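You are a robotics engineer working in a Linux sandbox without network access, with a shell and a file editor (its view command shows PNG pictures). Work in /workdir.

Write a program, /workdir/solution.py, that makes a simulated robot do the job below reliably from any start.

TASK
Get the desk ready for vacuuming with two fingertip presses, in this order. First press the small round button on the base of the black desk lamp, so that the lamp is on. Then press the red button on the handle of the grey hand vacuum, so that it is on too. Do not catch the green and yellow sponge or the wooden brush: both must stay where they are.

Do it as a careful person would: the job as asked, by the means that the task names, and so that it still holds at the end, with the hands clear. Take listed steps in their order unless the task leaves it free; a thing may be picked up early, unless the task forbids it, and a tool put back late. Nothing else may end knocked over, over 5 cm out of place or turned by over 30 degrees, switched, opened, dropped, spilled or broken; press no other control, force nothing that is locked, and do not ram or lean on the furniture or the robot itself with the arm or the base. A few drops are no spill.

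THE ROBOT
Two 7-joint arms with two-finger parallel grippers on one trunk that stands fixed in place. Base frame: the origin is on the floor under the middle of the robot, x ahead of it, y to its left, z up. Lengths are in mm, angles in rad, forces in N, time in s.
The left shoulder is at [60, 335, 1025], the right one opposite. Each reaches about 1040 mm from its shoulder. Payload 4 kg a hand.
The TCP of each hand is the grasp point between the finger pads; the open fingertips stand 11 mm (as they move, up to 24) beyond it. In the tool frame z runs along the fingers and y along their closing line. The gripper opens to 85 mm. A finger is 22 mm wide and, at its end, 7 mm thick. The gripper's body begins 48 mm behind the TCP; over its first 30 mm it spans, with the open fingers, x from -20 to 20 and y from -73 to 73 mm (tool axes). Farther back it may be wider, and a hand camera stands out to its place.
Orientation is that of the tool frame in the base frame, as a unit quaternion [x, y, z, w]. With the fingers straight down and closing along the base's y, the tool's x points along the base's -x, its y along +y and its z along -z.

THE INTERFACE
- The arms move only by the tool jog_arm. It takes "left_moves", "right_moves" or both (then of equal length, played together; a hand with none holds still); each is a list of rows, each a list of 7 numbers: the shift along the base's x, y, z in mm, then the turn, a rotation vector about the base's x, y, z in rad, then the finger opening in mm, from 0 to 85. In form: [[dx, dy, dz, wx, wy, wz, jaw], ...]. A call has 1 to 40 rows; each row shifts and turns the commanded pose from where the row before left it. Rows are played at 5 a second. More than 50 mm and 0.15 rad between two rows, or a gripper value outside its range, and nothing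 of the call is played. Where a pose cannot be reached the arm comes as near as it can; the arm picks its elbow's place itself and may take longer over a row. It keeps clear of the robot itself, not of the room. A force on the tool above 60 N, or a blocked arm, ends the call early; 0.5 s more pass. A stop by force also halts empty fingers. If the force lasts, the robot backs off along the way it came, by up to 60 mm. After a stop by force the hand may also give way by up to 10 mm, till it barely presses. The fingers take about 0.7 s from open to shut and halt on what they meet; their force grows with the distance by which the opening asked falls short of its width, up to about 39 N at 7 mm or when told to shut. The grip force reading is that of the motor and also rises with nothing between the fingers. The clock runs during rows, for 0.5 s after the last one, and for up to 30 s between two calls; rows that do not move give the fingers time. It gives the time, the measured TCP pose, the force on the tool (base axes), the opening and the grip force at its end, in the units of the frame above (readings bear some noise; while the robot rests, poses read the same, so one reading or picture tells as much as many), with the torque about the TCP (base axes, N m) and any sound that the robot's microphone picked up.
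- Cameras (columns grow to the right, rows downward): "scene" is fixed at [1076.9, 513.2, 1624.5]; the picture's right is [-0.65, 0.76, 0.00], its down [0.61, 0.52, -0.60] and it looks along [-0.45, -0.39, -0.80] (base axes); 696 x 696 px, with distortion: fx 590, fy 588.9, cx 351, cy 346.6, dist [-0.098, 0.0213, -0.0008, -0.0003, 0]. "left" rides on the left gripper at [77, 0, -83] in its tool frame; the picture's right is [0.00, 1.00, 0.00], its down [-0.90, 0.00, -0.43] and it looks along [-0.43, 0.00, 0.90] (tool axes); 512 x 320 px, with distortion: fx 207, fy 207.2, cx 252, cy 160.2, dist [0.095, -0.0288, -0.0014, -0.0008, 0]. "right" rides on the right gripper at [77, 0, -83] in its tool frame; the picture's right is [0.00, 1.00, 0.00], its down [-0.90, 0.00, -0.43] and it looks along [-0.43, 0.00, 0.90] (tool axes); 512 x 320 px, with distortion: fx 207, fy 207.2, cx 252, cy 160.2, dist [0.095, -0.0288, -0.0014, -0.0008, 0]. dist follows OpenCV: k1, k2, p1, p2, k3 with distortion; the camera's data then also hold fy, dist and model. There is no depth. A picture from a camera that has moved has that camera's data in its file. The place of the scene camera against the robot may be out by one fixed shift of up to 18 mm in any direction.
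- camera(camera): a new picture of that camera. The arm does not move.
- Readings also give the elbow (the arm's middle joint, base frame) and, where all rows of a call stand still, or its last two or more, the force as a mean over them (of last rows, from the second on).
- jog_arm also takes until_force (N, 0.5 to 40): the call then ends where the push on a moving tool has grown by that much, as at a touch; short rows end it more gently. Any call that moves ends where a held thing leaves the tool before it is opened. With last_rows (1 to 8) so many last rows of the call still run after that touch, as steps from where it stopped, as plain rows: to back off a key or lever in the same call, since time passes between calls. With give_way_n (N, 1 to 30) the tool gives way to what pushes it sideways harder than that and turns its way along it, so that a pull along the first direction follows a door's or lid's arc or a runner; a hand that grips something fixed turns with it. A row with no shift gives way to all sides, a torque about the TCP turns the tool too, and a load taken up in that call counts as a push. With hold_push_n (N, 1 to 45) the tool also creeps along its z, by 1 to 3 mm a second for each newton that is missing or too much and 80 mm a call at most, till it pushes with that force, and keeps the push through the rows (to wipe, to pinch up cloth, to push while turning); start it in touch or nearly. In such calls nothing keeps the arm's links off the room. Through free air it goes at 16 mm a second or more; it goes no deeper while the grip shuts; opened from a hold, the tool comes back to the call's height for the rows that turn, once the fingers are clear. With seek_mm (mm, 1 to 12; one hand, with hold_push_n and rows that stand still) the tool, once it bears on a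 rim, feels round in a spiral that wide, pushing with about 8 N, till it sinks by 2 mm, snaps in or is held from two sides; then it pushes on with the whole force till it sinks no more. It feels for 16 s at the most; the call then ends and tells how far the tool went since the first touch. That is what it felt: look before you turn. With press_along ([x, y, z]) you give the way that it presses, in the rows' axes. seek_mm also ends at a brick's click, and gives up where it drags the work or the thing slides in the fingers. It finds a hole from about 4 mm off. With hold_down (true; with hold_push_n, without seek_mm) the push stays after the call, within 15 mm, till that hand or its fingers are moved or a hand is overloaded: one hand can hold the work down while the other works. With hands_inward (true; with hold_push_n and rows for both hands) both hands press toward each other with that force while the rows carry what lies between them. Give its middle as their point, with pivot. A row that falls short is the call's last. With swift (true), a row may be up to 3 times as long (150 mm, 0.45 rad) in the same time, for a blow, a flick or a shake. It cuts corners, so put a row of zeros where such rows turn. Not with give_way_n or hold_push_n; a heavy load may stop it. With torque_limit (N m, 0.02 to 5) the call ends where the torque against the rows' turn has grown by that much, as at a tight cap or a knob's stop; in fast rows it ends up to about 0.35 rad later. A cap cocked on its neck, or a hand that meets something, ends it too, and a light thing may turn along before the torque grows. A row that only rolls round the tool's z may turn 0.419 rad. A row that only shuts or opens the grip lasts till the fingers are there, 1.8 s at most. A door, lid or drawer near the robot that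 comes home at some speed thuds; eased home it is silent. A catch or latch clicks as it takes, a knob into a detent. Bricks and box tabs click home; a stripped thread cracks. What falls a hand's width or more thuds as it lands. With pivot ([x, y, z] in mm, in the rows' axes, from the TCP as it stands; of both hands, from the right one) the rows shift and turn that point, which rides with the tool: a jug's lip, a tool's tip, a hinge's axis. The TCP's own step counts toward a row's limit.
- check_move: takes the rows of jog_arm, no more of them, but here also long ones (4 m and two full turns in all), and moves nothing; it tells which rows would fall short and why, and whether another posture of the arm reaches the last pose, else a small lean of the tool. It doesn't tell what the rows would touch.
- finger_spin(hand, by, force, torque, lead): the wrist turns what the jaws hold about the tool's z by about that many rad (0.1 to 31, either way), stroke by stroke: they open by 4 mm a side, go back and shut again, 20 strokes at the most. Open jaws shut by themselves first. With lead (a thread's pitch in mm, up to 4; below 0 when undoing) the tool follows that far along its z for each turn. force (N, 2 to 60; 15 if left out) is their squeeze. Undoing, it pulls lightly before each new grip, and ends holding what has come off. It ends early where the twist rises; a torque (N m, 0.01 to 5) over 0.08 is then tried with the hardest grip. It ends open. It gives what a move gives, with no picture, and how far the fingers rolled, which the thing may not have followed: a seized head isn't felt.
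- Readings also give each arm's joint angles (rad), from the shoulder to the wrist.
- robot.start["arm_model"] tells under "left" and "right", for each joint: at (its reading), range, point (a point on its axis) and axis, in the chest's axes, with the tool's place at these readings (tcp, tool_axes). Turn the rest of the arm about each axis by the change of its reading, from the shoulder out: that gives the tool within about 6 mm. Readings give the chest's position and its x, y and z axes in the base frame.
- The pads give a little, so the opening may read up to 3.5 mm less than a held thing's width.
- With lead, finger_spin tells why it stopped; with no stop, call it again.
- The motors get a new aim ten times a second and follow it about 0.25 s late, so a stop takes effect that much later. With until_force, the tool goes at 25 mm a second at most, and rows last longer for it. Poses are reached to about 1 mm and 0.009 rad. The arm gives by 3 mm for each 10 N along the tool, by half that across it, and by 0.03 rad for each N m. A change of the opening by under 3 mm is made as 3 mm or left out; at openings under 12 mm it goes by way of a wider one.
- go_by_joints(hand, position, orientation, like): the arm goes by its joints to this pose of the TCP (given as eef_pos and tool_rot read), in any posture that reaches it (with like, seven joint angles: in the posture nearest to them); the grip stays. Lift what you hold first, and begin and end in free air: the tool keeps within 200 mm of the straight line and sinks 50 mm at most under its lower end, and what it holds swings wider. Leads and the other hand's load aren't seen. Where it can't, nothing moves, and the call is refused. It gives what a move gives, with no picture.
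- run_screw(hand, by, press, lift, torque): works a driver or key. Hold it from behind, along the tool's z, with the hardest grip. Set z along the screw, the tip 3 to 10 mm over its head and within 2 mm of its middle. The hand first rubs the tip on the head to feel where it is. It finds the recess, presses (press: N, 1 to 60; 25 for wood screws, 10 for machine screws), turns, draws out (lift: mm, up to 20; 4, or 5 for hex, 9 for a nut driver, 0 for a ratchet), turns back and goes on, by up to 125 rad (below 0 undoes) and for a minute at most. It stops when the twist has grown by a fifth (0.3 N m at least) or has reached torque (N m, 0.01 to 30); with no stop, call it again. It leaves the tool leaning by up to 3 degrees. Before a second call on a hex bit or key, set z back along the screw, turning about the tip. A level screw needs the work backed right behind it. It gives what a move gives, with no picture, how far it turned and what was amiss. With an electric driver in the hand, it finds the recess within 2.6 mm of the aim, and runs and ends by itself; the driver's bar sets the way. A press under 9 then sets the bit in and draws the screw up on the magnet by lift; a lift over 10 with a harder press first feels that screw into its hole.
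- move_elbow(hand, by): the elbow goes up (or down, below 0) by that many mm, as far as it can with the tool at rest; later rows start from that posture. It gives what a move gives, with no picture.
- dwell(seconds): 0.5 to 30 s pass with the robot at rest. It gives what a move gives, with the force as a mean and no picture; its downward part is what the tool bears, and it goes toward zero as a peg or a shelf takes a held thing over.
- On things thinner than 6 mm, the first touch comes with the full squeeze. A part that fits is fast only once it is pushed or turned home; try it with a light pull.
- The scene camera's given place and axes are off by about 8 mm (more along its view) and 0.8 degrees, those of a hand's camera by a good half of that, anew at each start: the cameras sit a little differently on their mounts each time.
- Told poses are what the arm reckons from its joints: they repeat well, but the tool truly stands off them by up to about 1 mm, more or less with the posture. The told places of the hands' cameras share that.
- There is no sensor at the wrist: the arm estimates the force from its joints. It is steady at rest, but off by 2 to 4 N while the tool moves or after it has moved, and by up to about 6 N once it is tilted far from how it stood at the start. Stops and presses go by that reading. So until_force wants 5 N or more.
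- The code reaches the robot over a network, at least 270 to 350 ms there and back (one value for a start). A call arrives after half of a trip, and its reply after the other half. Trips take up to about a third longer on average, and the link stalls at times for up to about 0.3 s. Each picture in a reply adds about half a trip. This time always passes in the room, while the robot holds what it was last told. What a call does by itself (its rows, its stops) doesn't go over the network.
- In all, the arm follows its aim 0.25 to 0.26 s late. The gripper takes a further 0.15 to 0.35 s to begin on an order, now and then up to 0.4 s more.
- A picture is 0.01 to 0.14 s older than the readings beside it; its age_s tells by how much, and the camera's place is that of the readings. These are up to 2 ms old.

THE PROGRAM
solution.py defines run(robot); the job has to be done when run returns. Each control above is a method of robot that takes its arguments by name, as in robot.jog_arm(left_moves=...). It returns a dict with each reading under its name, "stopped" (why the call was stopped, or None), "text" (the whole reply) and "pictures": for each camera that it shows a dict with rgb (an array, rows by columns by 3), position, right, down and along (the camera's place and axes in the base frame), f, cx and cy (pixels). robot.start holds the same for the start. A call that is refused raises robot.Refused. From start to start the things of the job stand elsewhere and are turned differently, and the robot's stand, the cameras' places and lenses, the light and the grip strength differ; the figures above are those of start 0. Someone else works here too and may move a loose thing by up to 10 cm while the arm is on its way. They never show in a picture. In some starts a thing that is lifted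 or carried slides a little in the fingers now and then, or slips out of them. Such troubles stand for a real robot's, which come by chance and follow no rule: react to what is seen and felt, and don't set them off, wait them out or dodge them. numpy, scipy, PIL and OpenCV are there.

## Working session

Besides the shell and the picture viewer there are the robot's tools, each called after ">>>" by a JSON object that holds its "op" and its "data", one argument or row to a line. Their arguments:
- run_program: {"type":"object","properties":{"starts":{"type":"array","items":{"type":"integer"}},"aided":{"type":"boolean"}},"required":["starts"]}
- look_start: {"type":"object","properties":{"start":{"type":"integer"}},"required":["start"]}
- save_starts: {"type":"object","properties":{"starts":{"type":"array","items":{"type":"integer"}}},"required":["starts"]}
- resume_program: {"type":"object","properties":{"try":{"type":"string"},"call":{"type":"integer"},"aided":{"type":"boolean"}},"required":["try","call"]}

Start 0 reads:
clock: 0.0
left_eef_pos: [393.8, 237.2, 1134.8]
left_tool_rot: [0.0, 1.0, 0.0, 0.0]
left_ft_force: [0.0, 0.0, 0.0]
left_moment: [0.0, 0.0, 0.0]
left_finger_gap: 85.1
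left_grasp_force: 0.1
left_joint angles: [0.082, 0.084, -0.206, 1.489, 0.017, 1.571, 2.855]
left_elbow: [94.1, 332.9, 1444.1]
right_eef_pos: [432.3, -153.9, 1092.0]
right_tool_rot: [0.0, 1.0, 0.001, -0.001]
right_ft_force: [0.0, 0.0, 0.0]
right_moment: [0.0, 0.0, 0.0]
right_finger_gap: 85.1
right_grasp_force: 0.0
right_joint angles: [-0.073, 0.314, -0.719, 1.415, 0.204, 1.489, 2.503]
right_elbow: [185.0, -346.0, 1426.1]
chest position: [0.1, -0.2, 1024.8]
chest axes: [[1.0, -0.0002, 0.0], [0.0002, 1.0, 0.0], [0.0, 0.0, 1.0]]
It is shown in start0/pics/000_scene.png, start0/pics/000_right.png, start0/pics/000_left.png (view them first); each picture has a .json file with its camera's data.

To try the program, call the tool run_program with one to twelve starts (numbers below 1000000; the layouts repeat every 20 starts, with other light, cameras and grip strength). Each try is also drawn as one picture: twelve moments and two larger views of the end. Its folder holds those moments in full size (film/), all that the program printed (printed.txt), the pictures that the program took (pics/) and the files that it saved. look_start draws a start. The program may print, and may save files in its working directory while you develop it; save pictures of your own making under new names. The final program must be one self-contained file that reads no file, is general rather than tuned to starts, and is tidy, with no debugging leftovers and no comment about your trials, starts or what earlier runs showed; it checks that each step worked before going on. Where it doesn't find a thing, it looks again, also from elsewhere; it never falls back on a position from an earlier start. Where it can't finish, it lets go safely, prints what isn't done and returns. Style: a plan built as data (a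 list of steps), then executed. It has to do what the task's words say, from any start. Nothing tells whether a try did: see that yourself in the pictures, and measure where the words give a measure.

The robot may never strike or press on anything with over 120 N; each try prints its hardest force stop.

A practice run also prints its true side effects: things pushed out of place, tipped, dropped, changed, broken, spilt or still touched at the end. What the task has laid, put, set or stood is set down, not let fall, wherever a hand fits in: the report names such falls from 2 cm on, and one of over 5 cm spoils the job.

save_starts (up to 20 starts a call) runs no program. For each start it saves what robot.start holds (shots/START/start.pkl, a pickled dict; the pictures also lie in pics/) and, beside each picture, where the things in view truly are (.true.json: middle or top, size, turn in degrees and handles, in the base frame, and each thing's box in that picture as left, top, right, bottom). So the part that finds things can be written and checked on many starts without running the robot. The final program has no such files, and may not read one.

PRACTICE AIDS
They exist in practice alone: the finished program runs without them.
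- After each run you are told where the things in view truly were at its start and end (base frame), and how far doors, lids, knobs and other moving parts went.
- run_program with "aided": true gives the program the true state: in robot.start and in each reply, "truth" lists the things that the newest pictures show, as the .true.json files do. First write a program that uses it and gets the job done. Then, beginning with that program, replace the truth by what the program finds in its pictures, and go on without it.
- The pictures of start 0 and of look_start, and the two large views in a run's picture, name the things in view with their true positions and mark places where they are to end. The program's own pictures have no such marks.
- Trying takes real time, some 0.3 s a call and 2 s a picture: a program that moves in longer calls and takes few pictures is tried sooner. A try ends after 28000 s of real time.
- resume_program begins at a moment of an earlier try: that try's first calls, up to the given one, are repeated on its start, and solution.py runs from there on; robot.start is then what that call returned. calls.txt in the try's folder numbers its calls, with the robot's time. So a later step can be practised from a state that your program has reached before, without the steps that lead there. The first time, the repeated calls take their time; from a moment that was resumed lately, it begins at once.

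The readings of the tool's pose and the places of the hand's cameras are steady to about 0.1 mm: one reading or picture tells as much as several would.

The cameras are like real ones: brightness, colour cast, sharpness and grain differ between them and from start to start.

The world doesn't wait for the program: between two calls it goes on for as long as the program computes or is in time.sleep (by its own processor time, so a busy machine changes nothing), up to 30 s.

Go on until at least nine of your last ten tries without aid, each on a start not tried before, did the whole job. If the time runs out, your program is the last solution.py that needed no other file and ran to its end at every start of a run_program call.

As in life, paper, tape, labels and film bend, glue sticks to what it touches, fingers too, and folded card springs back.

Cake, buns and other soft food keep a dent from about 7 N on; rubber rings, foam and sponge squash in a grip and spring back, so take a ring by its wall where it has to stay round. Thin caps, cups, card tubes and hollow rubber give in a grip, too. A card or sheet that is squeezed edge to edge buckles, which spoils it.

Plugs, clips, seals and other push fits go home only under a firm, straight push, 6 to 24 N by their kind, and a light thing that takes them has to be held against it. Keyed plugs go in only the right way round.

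```bash
cd /workdir; ls -laR . | head -50; cat start0/pics/*.json; python3 -c "import numpy, scipy, cv2, PIL; print(numpy.__version__, scipy.__version__, cv2.__version__, PIL.__version__)"; nproc; free -g; pip list 2>/dev/null
```

```text
.:
total 16
drwxr-xr-x  4 agent agent 4096 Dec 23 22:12 .
drwxr-xr-x 22 root  root  4096 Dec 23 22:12 ..
drwxr-xr-x  2 agent agent 4096 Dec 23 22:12 pics
drwxr-xr-x  3 agent agent 4096 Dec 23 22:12 start0

./pics:
total 8
drwxr-xr-x 2 agent agent 4096 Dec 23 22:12 .
drwxr-xr-x 4 agent agent 4096 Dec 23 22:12 ..

./start0:
total 12
drwxr-xr-x 3 agent agent 4096 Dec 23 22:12 .
drwxr-xr-x 4 agent agent 4096 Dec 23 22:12 ..
drwxr-xr-x 2 agent agent 4096 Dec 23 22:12 pics

./start0/pics:
total 1132
drwxr-xr-x 2 agent agent   4096 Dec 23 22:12 .
drwxr-xr-x 3 agent agent   4096 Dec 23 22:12 ..
-rw-r--r-- 1 agent agent    271 Jan  1  1970 000_left.json
-rw-r--r-- 1 agent agent 207742 Jan  1  1970 000_left.png
-rw-r--r-- 1 agent agent    273 Jan  1  1970 000_right.json
-rw-r--r-- 1 agent agent 223936 Jan  1  1970 000_right.png
-rw-r--r-- 1 agent agent    276 Jan  1  1970 000_scene.json
-rw-r--r-- 1 agent agent 701940 Jan  1  1970 000_scene.png
{"position": [318.2, 236.4, 1217.7], "right": [0.002, 1.0, 0.0005], "down": [0.9027, -0.002, 0.4304], "along": [0.4304, -0.0003, -0.9027], "f": 207.0, "cx": 252.0, "cy": 160.2, "fy": 207.2, "dist": [0.095, -0.0288, -0.0014, -0.0008, 0], "model": "radial", "age_s": 0.048}{"position": [356.2, -155.8, 1175.2], "right": [0.0011, 1.0, 0.0019], "down": [0.9039, -0.0017, 0.4278], "along": [0.4278, 0.0012, -0.9039], "f": 207.0, "cx": 252.0, "cy": 160.2, "fy": 207.2, "dist": [0.095, -0.0288, -0.0014, -0.0008, 0], "model": "radial", "age_s": 0.051}{"position": [1076.9, 513.2, 1624.5], "right": [-0.6521, 0.7581, 0.0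], "down": [0.6066, 0.5218, -0.5998], "along": [-0.4547, -0.3911, -0.8001], "f": 590.0, "cx": 351.0, "cy": 346.6, "fy": 588.9, "dist": [-0.098, 0.0213, -0.0008, -0.0003, 0], "model": "radial", "age_s": 0.035}2.3.5 1.16.1 4.12.0 12.3.0
2
               total        used        free      shared  buff/cache   available
Mem:               3           0           3           0           0           3
Swap:              0           0           0
```

View /workdir/start0/pics/000_scene.png

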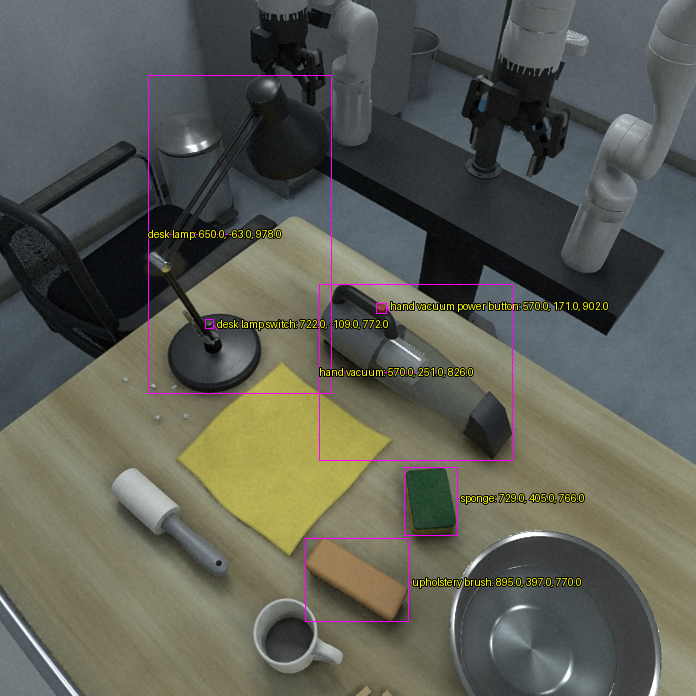

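View /workdir/start0/pics/000_right.png

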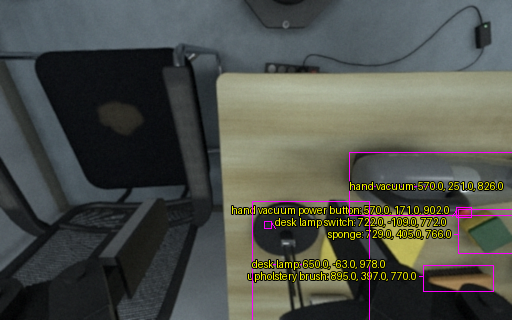

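View /workdir/start0/pics/000_left.png

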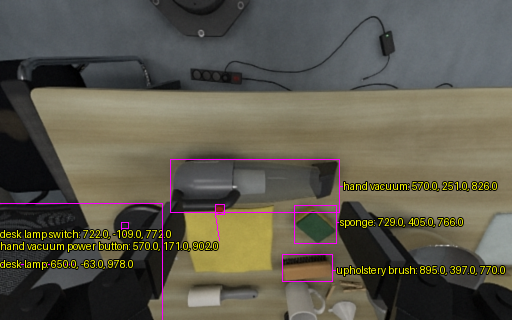

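>>> {"op": "save_starts", "data": {
  "starts": [0,1,2,3,4,5,6,7,8,9,10,11,12,13,14,15,16,17,18,19]
}}

```text
shots/0: start.pkl, pics/000_scene.true.json, pics/000_right.true.json, pics/000_left.true.json
shots/1: start.pkl, pics/000_scene.true.json, pics/000_right.true.json, pics/000_left.true.json
shots/2: start.pkl, pics/000_scene.true.json, pics/000_right.true.json, pics/000_left.true.json
shots/3: start.pkl, pics/000_scene.true.json, pics/000_right.true.json, pics/000_left.true.json
shots/4: start.pkl, pics/000_scene.true.json, pics/000_right.true.json, pics/000_left.true.json
shots/5: start.pkl, pics/000_scene.true.json, pics/000_right.true.json, pics/000_left.true.json
shots/6: start.pkl, pics/000_scene.true.json, pics/000_right.true.json, pics/000_left.true.json
shots/7: start.pkl, pics/000_scene.true.json, pics/000_right.true.json, pics/000_left.true.json
shots/8: start.pkl, pics/000_scene.true.json, pics/000_right.true.json, pics/000_left.true.json
shots/9: start.pkl, pics/000_scene.true.json, pics/000_right.true.json, pics/000_left.true.json
shots/10: start.pkl, pics/000_scene.true.json, pics/000_right.true.json, pics/000_left.true.json
shots/11: start.pkl, pics/000_scene.true.json, pics/000_right.true.json, pics/000_left.true.json
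shots/12: start.pkl, pics/000_scene.true.json, pics/000_right.true.json, pics/000_left.true.json
shots/13: start.pkl, pics/000_scene.true.json, pics/000_right.true.json, pics/000_left.true.json
shots/14: start.pkl, pics/000_scene.true.json, pics/000_right.true.json, pics/000_left.true.json
shots/15: start.pkl, pics/000_scene.true.json, pics/000_right.true.json, pics/000_left.true.json
shots/16: start.pkl, pics/000_scene.true.json, pics/000_right.true.json, pics/000_left.true.json
shots/17: start.pkl, pics/000_scene.true.json, pics/000_right.true.json, pics/000_left.true.json
shots/18: start.pkl, pics/000_scene.true.json, pics/000_right.true.json, pics/000_left.true.json
shots/19: start.pkl, pics/000_scene.true.json, pics/000_right.true.json, pics/000_left.true.json
```

```bash
cd /workdir; ls shots/0 shots/0/pics; cat shots/0/pics/000_scene.true.json; echo; python3 -c "
import pickle
d=pickle.load(open('shots/0/start.pkl','rb'))
for k,v in d.items():
    if k=='pictures':
        for c,p in v.items():
            print(c,{a:(b if a!='rgb' else b.shape) for a,b in p.items()})
    else: print(repr(k),repr(v))
"
python3 -c "
from PIL import Image
for g in range(5):
    im=Image.new('RGB',(1392,1392))
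    for i in range(4):
        im.paste(Image.open(f'shots/{g*4+i}/pics/000_scene.png'),((i%2)*696,(i//2)*696))
    im.save(f'/tmp/m{g}.png')
"
```

```text
shots/0:
pics
start.pkl

shots/0/pics:
000_left.json
000_left.png
000_left.true.json
000_right.json
000_right.png
000_right.true.json
000_scene.json
000_scene.png
000_scene.true.json
{"time_s": 0.0, "things": [{"name": "desk lamp switch", "centre": [722.0, -109.0, 772.0], "handles": [[722.0, -109.0, 775.0]], "moves": "slides", "axis": [0.0, 0.0, -1.0], "now": -0.0, "shut_open": [0.0, 2.0], "box": [205, 319, 213, 328]}, {"name": "hand vacuum power button", "centre": [570.0, 171.0, 902.0], "handles": [[570.0, 171.0, 904.0]], "moves": "slides", "axis": [0.0, -0.02, -1.0], "now": -0.0, "shut_open": [0.0, 2.0], "box": [376, 303, 386, 313]}, {"name": "sponge", "centre": [729.0, 405.0, 766.0], "corners": [[782.0, 416.0, 753.0], [739.0, 458.0, 753.0], [676.0, 394.0, 767.0], [719.0, 352.0, 753.0]], "top_z": 782.0, "box": [404, 467, 457, 535]}, {"name": "upholstery brush", "centre": [895.0, 397.0, 770.0], "size": [145.0, 52.0, 41.0], "yaw": 99.0, "tilt": 0, "foot_top_z": [750.0, 791.0], "box": [305, 538, 408, 621]}, {"name": "desk lamp", "centre": [650.0, -63.0, 978.0], "size": [170.0, 374.0, 456.0], "yaw": -90.0, "tilt": 0, "foot_top_z": [750.0, 1206.0], "box": [148, 75, 331, 393]}, {"name": "hand vacuum", "centre": [570.0, 251.0, 826.0], "size": [381.0, 104.0, 154.0], "yaw": -90.0, "tilt": 1, "foot_top_z": [746.0, 906.0], "handles": [[570.0, 128.0, 888.0]], "box": [319, 284, 512, 460]}]}
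'stopped' None
'text' 'clock: 0.0\nleft_eef_pos: [393.8, 237.2, 1134.8]\nleft_tool_rot: [0.0, 1.0, 0.0, 0.0]\nleft_ft_force: [0.0, 0.0, 0.0]\nleft_moment: [0.0, 0.0, 0.0]\nleft_finger_gap: 85.1\nleft_grasp_force: 0.1\nleft_joint angles: [0.082, 0.084, -0.206, 1.489, 0.017, 1.571, 2.855]\nleft_elbow: [94.1, 332.9, 1444.1]\nright_eef_pos: [432.3, -153.9, 1092.0]\nright_tool_rot: [0.0, 1.0, 0.001, -0.001]\nright_ft_force: [0.0, 0.0, 0.0]\nright_moment: [0.0, 0.0, 0.0]\nright_finger_gap: 85.1\nright_grasp_force: 0.0\nright_joint angles: [-0.073, 0.314, -0.719, 1.415, 0.204, 1.489, 2.503]\nright_elbow: [185.0, -346.0, 1426.1]\nchest position: [0.1, -0.2, 1024.8]\nchest axes: [[1.0, -0.0002, 0.0], [0.0002, 1.0, 0.0], [0.0, 0.0, 1.0]]'
'clock' 0.0
'left_eef_pos' [393.8, 237.2, 1134.8]
'left_tool_rot' [0.0, 1.0, 0.0, 0.0]
'left_ft_force' [0.0, 0.0, 0.0]
'left_moment' [0.0, 0.0, 0.0]
'left_finger_gap' 85.1
'left_grasp_force' 0.1
'left_joint angles' [0.082, 0.084, -0.206, 1.489, 0.017, 1.571, 2.855]
'left_elbow' [94.1, 332.9, 1444.1]
'right_eef_pos' [432.3, -153.9, 1092.0]
'right_tool_rot' [0.0, 1.0, 0.001, -0.001]
'right_ft_force' [0.0, 0.0, 0.0]
'right_moment' [0.0, 0.0, 0.0]
'right_finger_gap' 85.1
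'right_grasp_force' 0.0
'right_joint angles' [-0.073, 0.314, -0.719, 1.415, 0.204, 1.489, 2.503]
'right_elbow' [185.0, -346.0, 1426.1]
'chest position' [0.1, -0.2, 1024.8]
'chest axes' [[1.0, -0.0002, 0.0], [0.0002, 1.0, 0.0], [0.0, 0.0, 1.0]]
scene {'position': array([1076.9,  513.2, 1624.5]), 'right': array([-0.6521,  0.7581,  0.    ]), 'down': array([ 0.6066,  0.5218, -0.5998]), 'along': array([-0.4547, -0.3911, -0.8001]), 'f': 590.0, 'cx': 351.0, 'cy': 346.6, 'fy': 588.9, 'dist': array([-0.098 ,  0.0213, -0.0008, -0.0003,  0.    ]), 'model': 'radial', 'age_s': 0.035, 'rgb': (696, 696, 3)}
right {'position': array([ 356.2, -155.8, 1175.2]), 'right': array([0.0011, 1.    , 0.0019]), 'down': array([ 0.9039, -0.0017,  0.4278]), 'along': array([ 0.4278,  0.0012, -0.9039]), 'f': 207.0, 'cx': 252.0, 'cy': 160.2, 'fy': 207.2, 'dist': array([ 0.095 , -0.0288, -0.0014, -0.0008,  0.    ]), 'model': 'radial', 'age_s': 0.051, 'rgb': (320, 512, 3)}
left {'position': array([ 318.2,  236.4, 1217.7]), 'right': array([2.e-03, 1.e+00, 5.e-04]), 'down': array([ 0.9027, -0.002 ,  0.4304]), 'along': array([ 4.304e-01, -3.000e-04, -9.027e-01]), 'f': 207.0, 'cx': 252.0, 'cy': 160.2, 'fy': 207.2, 'dist': array([ 0.095 , -0.0288, -0.0014, -0.0008,  0.    ]), 'model': 'radial', 'age_s': 0.048, 'rgb': (320, 512, 3)}
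'arm_model' {'left': {'at': [0.08133, 0.08343, -0.20647, 1.48946, 0.01728, 1.5701, 2.85484], 'range': [[-3.05433, 3.05433], [-2.19911, 2.19911], [-3.05433, 3.05433], [0.03491, 2.53073], [-3.05433, 3.05433], [-2.04204, 2.04204], [-3.05433, 3.05433]], 'point': [[60.0, 330.0, -128.4], [60.4, 335.4, 0.0], [78.4, 340.3, 209.6], [94.1, 332.7, 419.4], [292.2, 267.6, 419.5], [393.7, 237.4, 419.4], [393.7, 237.2, 252.0]], 'axis': [[0.0, 0.0, -1.0], [0.0813, 0.9967, 0.0], [0.083, -0.0068, 0.9965], [0.2833, 0.9589, -0.0171], [0.959, -0.2833, -0.0003], [0.2833, 0.959, 0.0002], [0.0005, 0.0, -1.0]], 'slides': [False, False, False, False, False, False, False], 'tcp': [393.8, 237.2, 109.9], 'tool_axes': [[-1.0, 0.0006, -0.0005], [0.0006, 1.0, 0.0], [0.0005, 0.0, -1.0]]}, 'right': {'at': [-0.074, 0.31433, -0.71995, 1.41511, 0.20368, 1.48929, 2.50367], 'range': [[-3.05433, 3.05433], [-2.19911, 2.19911], [-3.05433, 3.05433], [0.03491, 2.53073], [-3.05433, 3.05433], [-2.04204, 2.04204], [-3.05433, 3.05433]], 'point': [[60.0, -330.0, -128.4], [59.6, -335.4, 0.0], [124.0, -346.5, 200.1], [185.2, -346.3, 401.4], [348.4, -217.4, 385.6], [433.1, -154.4, 376.9], [432.7, -154.0, 209.4]], 'axis': [[0.0, 0.0, 1.0], [0.074, 0.9973, 0.0], [-0.3083, 0.0229, -0.951], [-0.5697, 0.7962, 0.2038], [-0.8005, -0.5937, 0.0822], [-0.5956, 0.8033, 0.0022], [0.002, -0.0013, 1.0]], 'slides': [False, False, False, False, False, False, False], 'tcp': [432.4, -153.9, 67.4], 'tool_axes': [[-1.0, -0.0001, 0.002], [-0.0001, 1.0, 0.0013], [-0.002, 0.0013, -1.0]]}}
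```

View /tmp/m0.png

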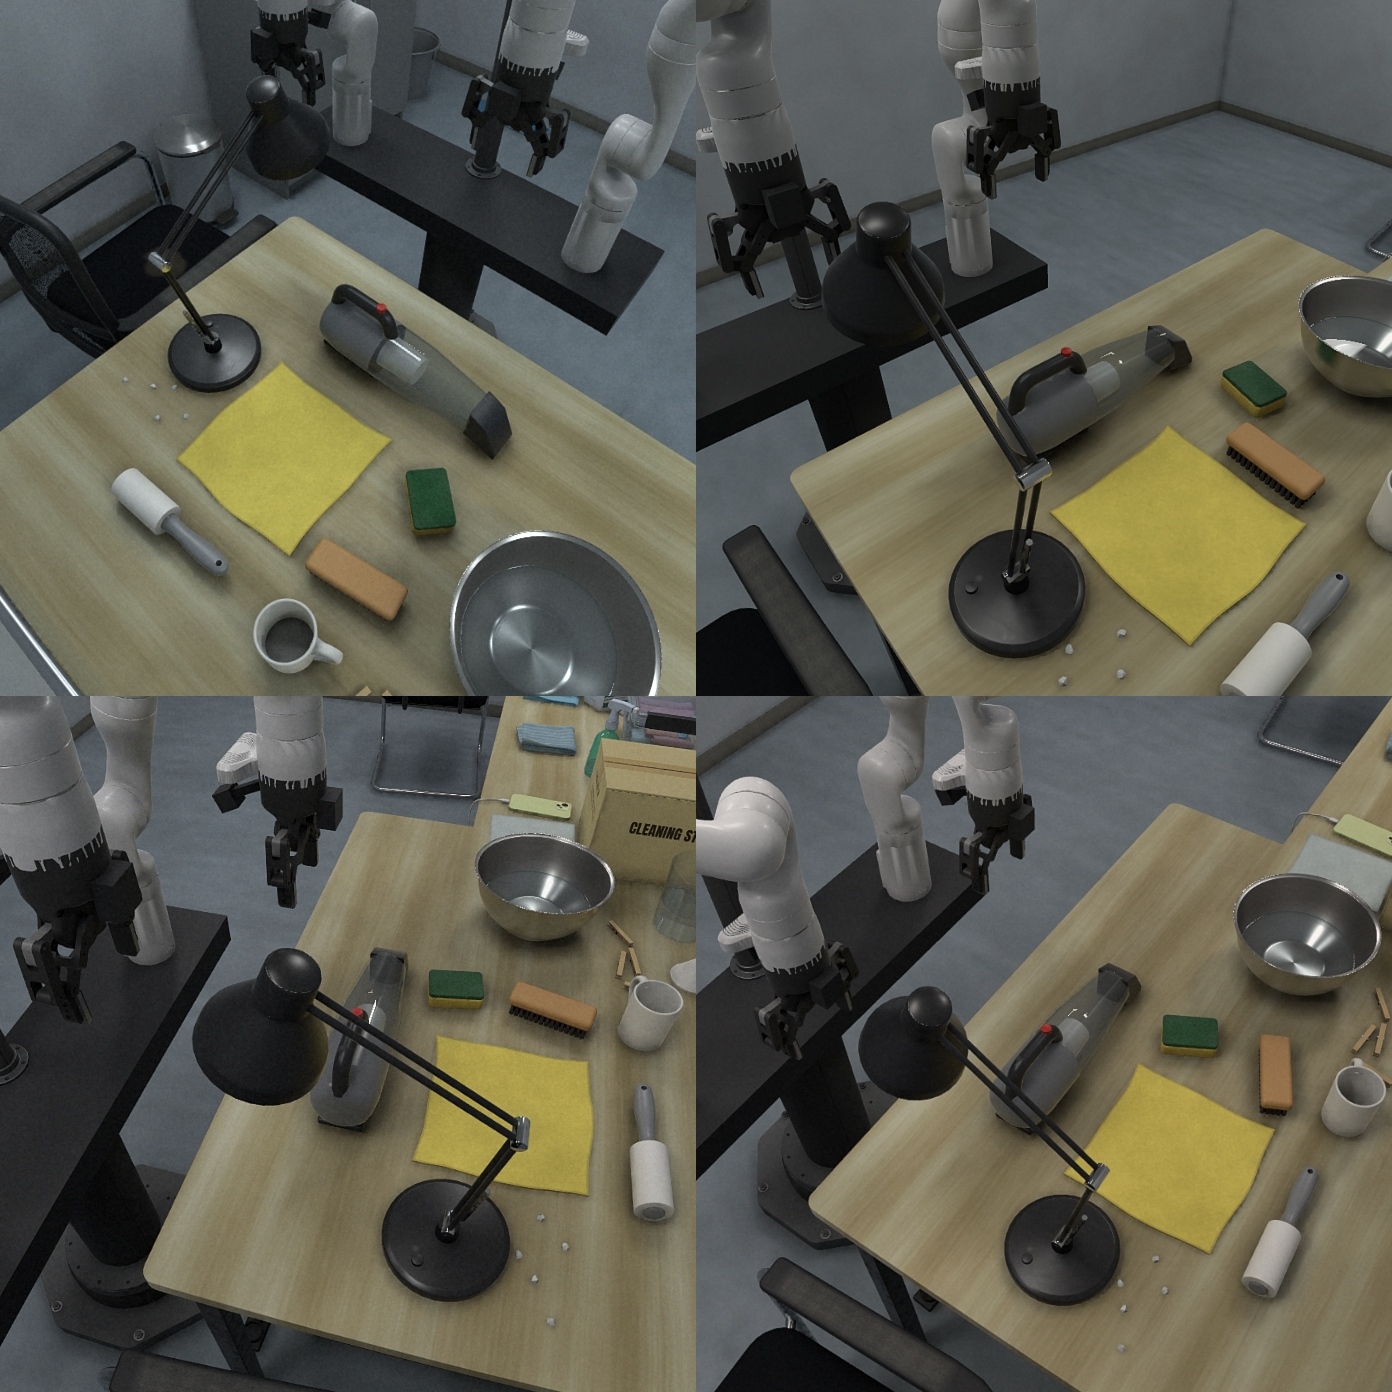

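```bash
cd /workdir; python3 -c "
import pickle,json
import numpy as np
for s in range(20):
    d=pickle.load(open(f'shots/{s}/start.pkl','rb'))
    T={}
    for c in ['scene','left','right']:
        for t in json.load(open(f'shots/{s}/pics/000_{c}.true.json'))['things']: T.setdefault(t['name'],t)
    print(s,'L',d['left_eef_pos'],'R',d['right_eef_pos'],'cam',d['pictures']['scene']['position'],d['pictures']['scene']['f'],d['pictures']['right']['f'], d['chest position'])
    for n in ['desk lamp switch','desk lamp','hand vacuum power button','hand vacuum']:
        t=T.get(n)
        print('    ',n,t and {k:v for k,v in t.items() if k in('centre','handles','yaw','size','foot_top_z','axis')})
"
```

```text
0 L [393.8, 237.2, 1134.8] R [432.3, -153.9, 1092.0] cam [1076.9  513.2 1624.5] 590.0 207.0 [0.1, -0.2, 1024.8]
     desk lamp switch {'centre': [722.0, -109.0, 772.0], 'handles': [[722.0, -109.0, 775.0]], 'axis': [0.0, 0.0, -1.0]}
     desk lamp {'centre': [650.0, -63.0, 978.0], 'size': [170.0, 374.0, 456.0], 'yaw': -90.0, 'foot_top_z': [750.0, 1206.0]}
     hand vacuum power button {'centre': [570.0, 171.0, 902.0], 'handles': [[570.0, 171.0, 904.0]], 'axis': [0.0, -0.02, -1.0]}
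     hand vacuum {'centre': [570.0, 251.0, 826.0], 'size': [381.0, 104.0, 154.0], 'yaw': -90.0, 'foot_top_z': [746.0, 906.0], 'handles': [[570.0, 128.0, 888.0]]}
1 L [407.2, 214.3, 1095.7] R [441.2, -129.9, 1098.1] cam [1094.9 -286.2 1462.2] 622.4 207.0 [0.1, 0.1, 1024.8]
     desk lamp switch {'centre': [722.0, -109.0, 772.0], 'handles': [[722.0, -109.0, 775.0]], 'axis': [0.0, 0.0, -1.0]}
     desk lamp {'centre': [650.0, -63.0, 978.0], 'size': [170.0, 374.0, 456.0], 'yaw': -90.0, 'foot_top_z': [750.0, 1206.0]}
     hand vacuum power button {'centre': [570.0, 171.0, 902.0], 'handles': [[570.0, 171.0, 904.0]], 'axis': [0.0, -0.02, -1.0]}
     hand vacuum {'centre': [570.0, 251.0, 826.0], 'size': [381.0, 104.0, 154.0], 'yaw': -90.0, 'foot_top_z': [746.0, 906.0], 'handles': [[570.0, 128.0, 888.0]]}
2 L [434.2, 150.8, 1094.3] R [347.0, -145.8, 1172.9] cam [ 670.9 -496.6 1571.1] 664.5 207.0 [0.1, 0.1, 1024.8]
     desk lamp switch {'centre': [672.0, -159.0, 772.0], 'handles': [[672.0, -159.0, 775.0]], 'axis': [0.0, 0.0, -1.0]}
     desk lamp {'centre': [600.0, -113.0, 978.0], 'size': [170.0, 374.0, 456.0], 'yaw': -90.0, 'foot_top_z': [750.0, 1206.0]}
     hand vacuum power button {'centre': [520.0, 121.0, 902.0], 'handles': [[520.0, 121.0, 904.0]], 'axis': [0.0, -0.02, -1.0]}
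     hand vacuum {'centre': [520.0, 201.0, 826.0], 'size': [381.0, 104.0, 154.0], 'yaw': -90.0, 'foot_top_z': [746.0, 906.0], 'handles': [[520.0, 78.0, 888.0]]}
3 L [433.0, 153.6, 1097.4] R [411.0, -206.1, 1091.7] cam [1003.2 -573.5 1899.2] 838.7 207.0 [-0.2, 0.1, 1024.9]
     desk lamp switch {'centre': [722.0, -209.0, 772.0], 'handles': [[722.0, -209.0, 775.0]], 'axis': [0.0, 0.0, -1.0]}
     desk lamp {'centre': [650.0, -163.0, 978.0], 'size': [170.0, 374.0, 456.0], 'yaw': -90.0, 'foot_top_z': [750.0, 1206.0]}
     hand vacuum power button {'centre': [570.0, 71.0, 902.0], 'handles': [[570.0, 71.0, 904.0]], 'axis': [0.0, -0.02, -1.0]}
     hand vacuum {'centre': [570.0, 151.0, 826.0], 'size': [381.0, 104.0, 154.0], 'yaw': -90.0, 'foot_top_z': [746.0, 906.0], 'handles': [[570.0, 28.0, 888.0]]}
4 L [336.7, 167.7, 1171.2] R [348.2, -141.7, 1194.6] cam [ 736.7  806.1 1498.5] 619.7 207.0 [-0.2, -0.0, 1024.7]
     desk lamp switch {'centre': [772.0, -159.0, 772.0], 'handles': [[772.0, -159.0, 775.0]], 'axis': [0.0, 0.0, -1.0]}
     desk lamp None
     hand vacuum power button {'centre': [620.0, 121.0, 902.0], 'handles': [[620.0, 121.0, 904.0]], 'axis': [0.0, -0.02, -1.0]}
     hand vacuum None
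5 L [420.9, 184.9, 1128.8] R [307.6, -576.8, 1184.3] cam [1101.1 -855.3 1508.9] 500.0 207.0 [0.0, 0.0, 1024.8]
     desk lamp switch {'centre': [772.0, -159.0, 772.0], 'handles': [[772.0, -159.0, 775.0]], 'axis': [0.0, 0.0, -1.0]}
     desk lamp None
     hand vacuum power button {'centre': [620.0, 121.0, 902.0], 'handles': [[620.0, 121.0, 904.0]], 'axis': [0.0, -0.02, -1.0]}
     hand vacuum {'centre': [620.0, 201.0, 826.0], 'size': [381.0, 104.0, 154.0], 'yaw': -90.0, 'foot_top_z': [746.0, 906.0], 'handles': [[620.0, 78.0, 888.0]]}
6 L [428.2, 167.1, 1137.0] R [340.1, -158.8, 1185.2] cam [1121.6 -300.5 1603.8] 583.6 207.0 [-0.1, 0.2, 1024.9]
     desk lamp switch {'centre': [772.0, -109.0, 772.0], 'handles': [[772.0, -109.0, 775.0]], 'axis': [0.0, 0.0, -1.0]}
     desk lamp None
     hand vacuum power button {'centre': [620.0, 171.0, 902.0], 'handles': [[620.0, 171.0, 904.0]], 'axis': [0.0, -0.02, -1.0]}
     hand vacuum {'centre': [620.0, 251.0, 826.0], 'size': [381.0, 104.0, 154.0], 'yaw': -90.0, 'foot_top_z': [746.0, 906.0], 'handles': [[620.0, 128.0, 888.0]]}
7 L [417.3, 193.5, 1117.2] R [422.4, -181.5, 1144.8] cam [ 923.5 -319.7 1615.5] 624.8 207.0 [0.2, 0.1, 1024.7]
     desk lamp switch {'centre': [672.0, -159.0, 772.0], 'handles': [[672.0, -159.0, 775.0]], 'axis': [0.0, 0.0, -1.0]}
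     desk lamp {'centre': [600.0, -113.0, 978.0], 'size': [170.0, 374.0, 456.0], 'yaw': -90.0, 'foot_top_z': [750.0, 1206.0]}
     hand vacuum power button {'centre': [520.0, 121.0, 902.0], 'handles': [[520.0, 121.0, 904.0]], 'axis': [0.0, -0.02, -1.0]}
     hand vacuum {'centre': [520.0, 201.0, 826.0], 'size': [381.0, 104.0, 154.0], 'yaw': -90.0, 'foot_top_z': [746.0, 906.0], 'handles': [[520.0, 78.0, 888.0]]}
8 L [442.2, 125.9, 1126.7] R [430.1, -161.7, 1110.5] cam [ 230.5  708.2 1483.8] 637.0 207.0 [0.3, 0.0, 1024.7]
     desk lamp switch {'centre': [722.0, -159.0, 772.0], 'handles': [[722.0, -159.0, 775.0]], 'axis': [0.0, 0.0, -1.0]}
     desk lamp {'centre': [650.0, -113.0, 978.0], 'size': [170.0, 374.0, 456.0], 'yaw': -90.0, 'foot_top_z': [750.0, 1206.0]}
     hand vacuum power button {'centre': [570.0, 121.0, 902.0], 'handles': [[570.0, 121.0, 904.0]], 'axis': [0.0, -0.02, -1.0]}
     hand vacuum {'centre': [570.0, 201.0, 826.0], 'size': [381.0, 104.0, 154.0], 'yaw': -90.0, 'foot_top_z': [746.0, 906.0], 'handles': [[570.0, 78.0, 888.0]]}
9 L [425.0, 174.4, 1089.8] R [308.5, -576.7, 1191.3] cam [1018.8 -612.3 1802.4] 496.3 207.0 [-0.0, -0.0, 1025.0]
     desk lamp switch {'centre': [772.0, -159.0, 772.0], 'handles': [[772.0, -159.0, 775.0]], 'axis': [0.0, 0.0, -1.0]}
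     desk lamp None
     hand vacuum power button {'centre': [620.0, 121.0, 902.0], 'handles': [[620.0, 121.0, 904.0]], 'axis': [0.0, -0.02, -1.0]}
     hand vacuum {'centre': [620.0, 201.0, 826.0], 'size': [381.0, 104.0, 154.0], 'yaw': -90.0, 'foot_top_z': [746.0, 906.0], 'handles': [[620.0, 78.0, 888.0]]}
10 L [425.7, 173.4, 1110.2] R [403.1, -222.9, 1109.4] cam [ 883.1 -344.5 1644.3] 596.3 207.0 [0.1, 0.1, 1024.9]
     desk lamp switch {'centre': [722.0, -209.0, 772.0], 'handles': [[722.0, -209.0, 775.0]], 'axis': [0.0, 0.0, -1.0]}
     desk lamp {'centre': [650.0, -163.0, 978.0], 'size': [170.0, 374.0, 456.0], 'yaw': -90.0, 'foot_top_z': [750.0, 1206.0]}
     hand vacuum power button {'centre': [570.0, 71.0, 902.0], 'handles': [[570.0, 71.0, 904.0]], 'axis': [0.0, -0.02, -1.0]}
     hand vacuum {'centre': [570.0, 151.0, 826.0], 'size': [381.0, 104.0, 154.0], 'yaw': -90.0, 'foot_top_z': [746.0, 906.0], 'handles': [[570.0, 28.0, 888.0]]}
11 L [358.1, 115.4, 1168.7] R [394.8, -235.6, 1149.0] cam [ 830.2  776.1 1417.5] 672.9 207.0 [-0.2, -0.1, 1024.7]
     desk lamp switch {'centre': [722.0, -209.0, 772.0], 'handles': [[722.0, -209.0, 775.0]], 'axis': [0.0, 0.0, -1.0]}
     desk lamp {'centre': [650.0, -163.0, 978.0], 'size': [170.0, 374.0, 456.0], 'yaw': -90.0, 'foot_top_z': [750.0, 1206.0]}
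     hand vacuum power button {'centre': [570.0, 71.0, 902.0], 'handles': [[570.0, 71.0, 904.0]], 'axis': [0.0, -0.02, -1.0]}
     hand vacuum {'centre': [570.0, 151.0, 826.0], 'size': [381.0, 104.0, 154.0], 'yaw': -90.0, 'foot_top_z': [746.0, 906.0], 'handles': [[570.0, 28.0, 888.0]]}
12 L [361.2, 102.8, 1160.4] R [399.6, -227.9, 1138.9] cam [1028.  -381.5 1571.5] 578.7 207.0 [-0.0, 0.3, 1024.8]
     desk lamp switch {'centre': [772.0, -159.0, 772.0], 'handles': [[772.0, -159.0, 775.0]], 'axis': [0.0, 0.0, -1.0]}
     desk lamp None
     hand vacuum power button {'centre': [620.0, 121.0, 902.0], 'handles': [[620.0, 121.0, 904.0]], 'axis': [0.0, -0.02, -1.0]}
     hand vacuum {'centre': [620.0, 201.0, 826.0], 'size': [381.0, 104.0, 154.0], 'yaw': -90.0, 'foot_top_z': [746.0, 906.0], 'handles': [[620.0, 78.0, 888.0]]}
13 L [351.5, 133.9, 1162.4] R [427.5, -168.9, 1140.8] cam [ 921.6 -356.  1605.4] 621.7 207.0 [-0.1, 0.1, 1024.7]
     desk lamp switch {'centre': [722.0, -159.0, 772.0], 'handles': [[722.0, -159.0, 775.0]], 'axis': [0.0, 0.0, -1.0]}
     desk lamp {'centre': [650.0, -113.0, 978.0], 'size': [170.0, 374.0, 456.0], 'yaw': -90.0, 'foot_top_z': [750.0, 1206.0]}
     hand vacuum power button {'centre': [570.0, 121.0, 902.0], 'handles': [[570.0, 121.0, 904.0]], 'axis': [0.0, -0.02, -1.0]}
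     hand vacuum {'centre': [570.0, 201.0, 826.0], 'size': [381.0, 104.0, 154.0], 'yaw': -90.0, 'foot_top_z': [746.0, 906.0], 'handles': [[570.0, 78.0, 888.0]]}
14 L [410.3, 207.4, 1127.4] R [400.1, -226.1, 1106.3] cam [1120.4  634.4 1420.5] 620.0 207.0 [-0.0, 0.2, 1024.8]
     desk lamp switch {'centre': [772.0, -159.0, 772.0], 'handles': [[772.0, -159.0, 775.0]], 'axis': [0.0, 0.0, -1.0]}
     desk lamp {'centre': [700.0, -113.0, 978.0], 'size': [170.0, 374.0, 456.0], 'yaw': -90.0, 'foot_top_z': [750.0, 1206.0]}
     hand vacuum power button {'centre': [620.0, 121.0, 902.0], 'handles': [[620.0, 121.0, 904.0]], 'axis': [0.0, -0.02, -1.0]}
     hand vacuum {'centre': [620.0, 201.0, 826.0], 'size': [381.0, 104.0, 154.0], 'yaw': -90.0, 'foot_top_z': [746.0, 906.0], 'handles': [[620.0, 78.0, 888.0]]}
15 L [349.0, 141.3, 1175.5] R [400.7, -225.7, 1110.6] cam [1045.3 -155.9 1654. ] 604.2 207.0 [0.2, -0.1, 1024.9]
     desk lamp switch {'centre': [722.0, -159.0, 772.0], 'handles': [[722.0, -159.0, 775.0]], 'axis': [0.0, 0.0, -1.0]}
     desk lamp {'centre': [650.0, -113.0, 978.0], 'size': [170.0, 374.0, 456.0], 'yaw': -90.0, 'foot_top_z': [750.0, 1206.0]}
     hand vacuum power button {'centre': [570.0, 121.0, 902.0], 'handles': [[570.0, 121.0, 904.0]], 'axis': [0.0, -0.02, -1.0]}
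     hand vacuum {'centre': [570.0, 201.0, 826.0], 'size': [381.0, 104.0, 154.0], 'yaw': -90.0, 'foot_top_z': [746.0, 906.0], 'handles': [[570.0, 78.0, 888.0]]}
16 L [360.1, 106.6, 1158.5] R [389.6, -244.5, 1152.0] cam [1047.6 -298.3 1547.7] 603.9 207.0 [0.0, 0.0, 1024.8]
     desk lamp switch {'centre': [672.0, -209.0, 772.0], 'handles': [[672.0, -209.0, 775.0]], 'axis': [0.0, 0.0, -1.0]}
     desk lamp {'centre': [600.0, -163.0, 978.0], 'size': [170.0, 374.0, 456.0], 'yaw': -90.0, 'foot_top_z': [750.0, 1206.0]}
     hand vacuum power button {'centre': [520.0, 71.0, 902.0], 'handles': [[520.0, 71.0, 904.0]], 'axis': [0.0, -0.02, -1.0]}
     hand vacuum {'centre': [520.0, 151.0, 826.0], 'size': [381.0, 104.0, 154.0], 'yaw': -90.0, 'foot_top_z': [746.0, 906.0], 'handles': [[520.0, 28.0, 888.0]]}
17 L [360.5, 108.0, 1169.4] R [402.4, -222.5, 1097.8] cam [ 919.4 -541.7 1444.6] 646.2 207.0 [-0.1, -0.0, 1024.8]
     desk lamp switch {'centre': [722.0, -209.0, 772.0], 'handles': [[722.0, -209.0, 775.0]], 'axis': [0.0, 0.0, -1.0]}
     desk lamp {'centre': [650.0, -163.0, 978.0], 'size': [170.0, 374.0, 456.0], 'yaw': -90.0, 'foot_top_z': [750.0, 1206.0]}
     hand vacuum power button {'centre': [570.0, 71.0, 902.0], 'handles': [[570.0, 71.0, 904.0]], 'axis': [0.0, -0.02, -1.0]}
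     hand vacuum {'centre': [570.0, 151.0, 826.0], 'size': [381.0, 104.0, 154.0], 'yaw': -90.0, 'foot_top_z': [746.0, 906.0], 'handles': [[570.0, 28.0, 888.0]]}
18 L [333.7, 173.2, 1179.4] R [325.8, -557.9, 1182.0] cam [ 965.2 -589.4 1815.1] 499.1 207.0 [0.0, -0.0, 1024.7]
     desk lamp switch {'centre': [722.0, -109.0, 772.0], 'handles': [[722.0, -109.0, 775.0]], 'axis': [0.0, 0.0, -1.0]}
     desk lamp None
     hand vacuum power button {'centre': [570.0, 171.0, 902.0], 'handles': [[570.0, 171.0, 904.0]], 'axis': [0.0, -0.02, -1.0]}
     hand vacuum {'centre': [570.0, 251.0, 826.0], 'size': [381.0, 104.0, 154.0], 'yaw': -90.0, 'foot_top_z': [746.0, 906.0], 'handles': [[570.0, 128.0, 888.0]]}
19 L [418.4, 189.9, 1152.9] R [351.2, -134.7, 1168.5] cam [ 950.5 -304.1 1568.9] 649.3 207.0 [-0.1, 0.0, 1024.8]
     desk lamp switch {'centre': [672.0, -159.0, 772.0], 'handles': [[672.0, -159.0, 775.0]], 'axis': [0.0, 0.0, -1.0]}
     desk lamp {'centre': [600.0, -113.0, 978.0], 'size': [170.0, 374.0, 456.0], 'yaw': -90.0, 'foot_top_z': [750.0, 1206.0]}
     hand vacuum power button {'centre': [520.0, 121.0, 902.0], 'handles': [[520.0, 121.0, 904.0]], 'axis': [0.0, -0.02, -1.0]}
     hand vacuum {'centre': [520.0, 201.0, 826.0], 'size': [381.0, 104.0, 154.0], 'yaw': -90.0, 'foot_top_z': [746.0, 906.0], 'handles': [[520.0, 78.0, 888.0]]}
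```

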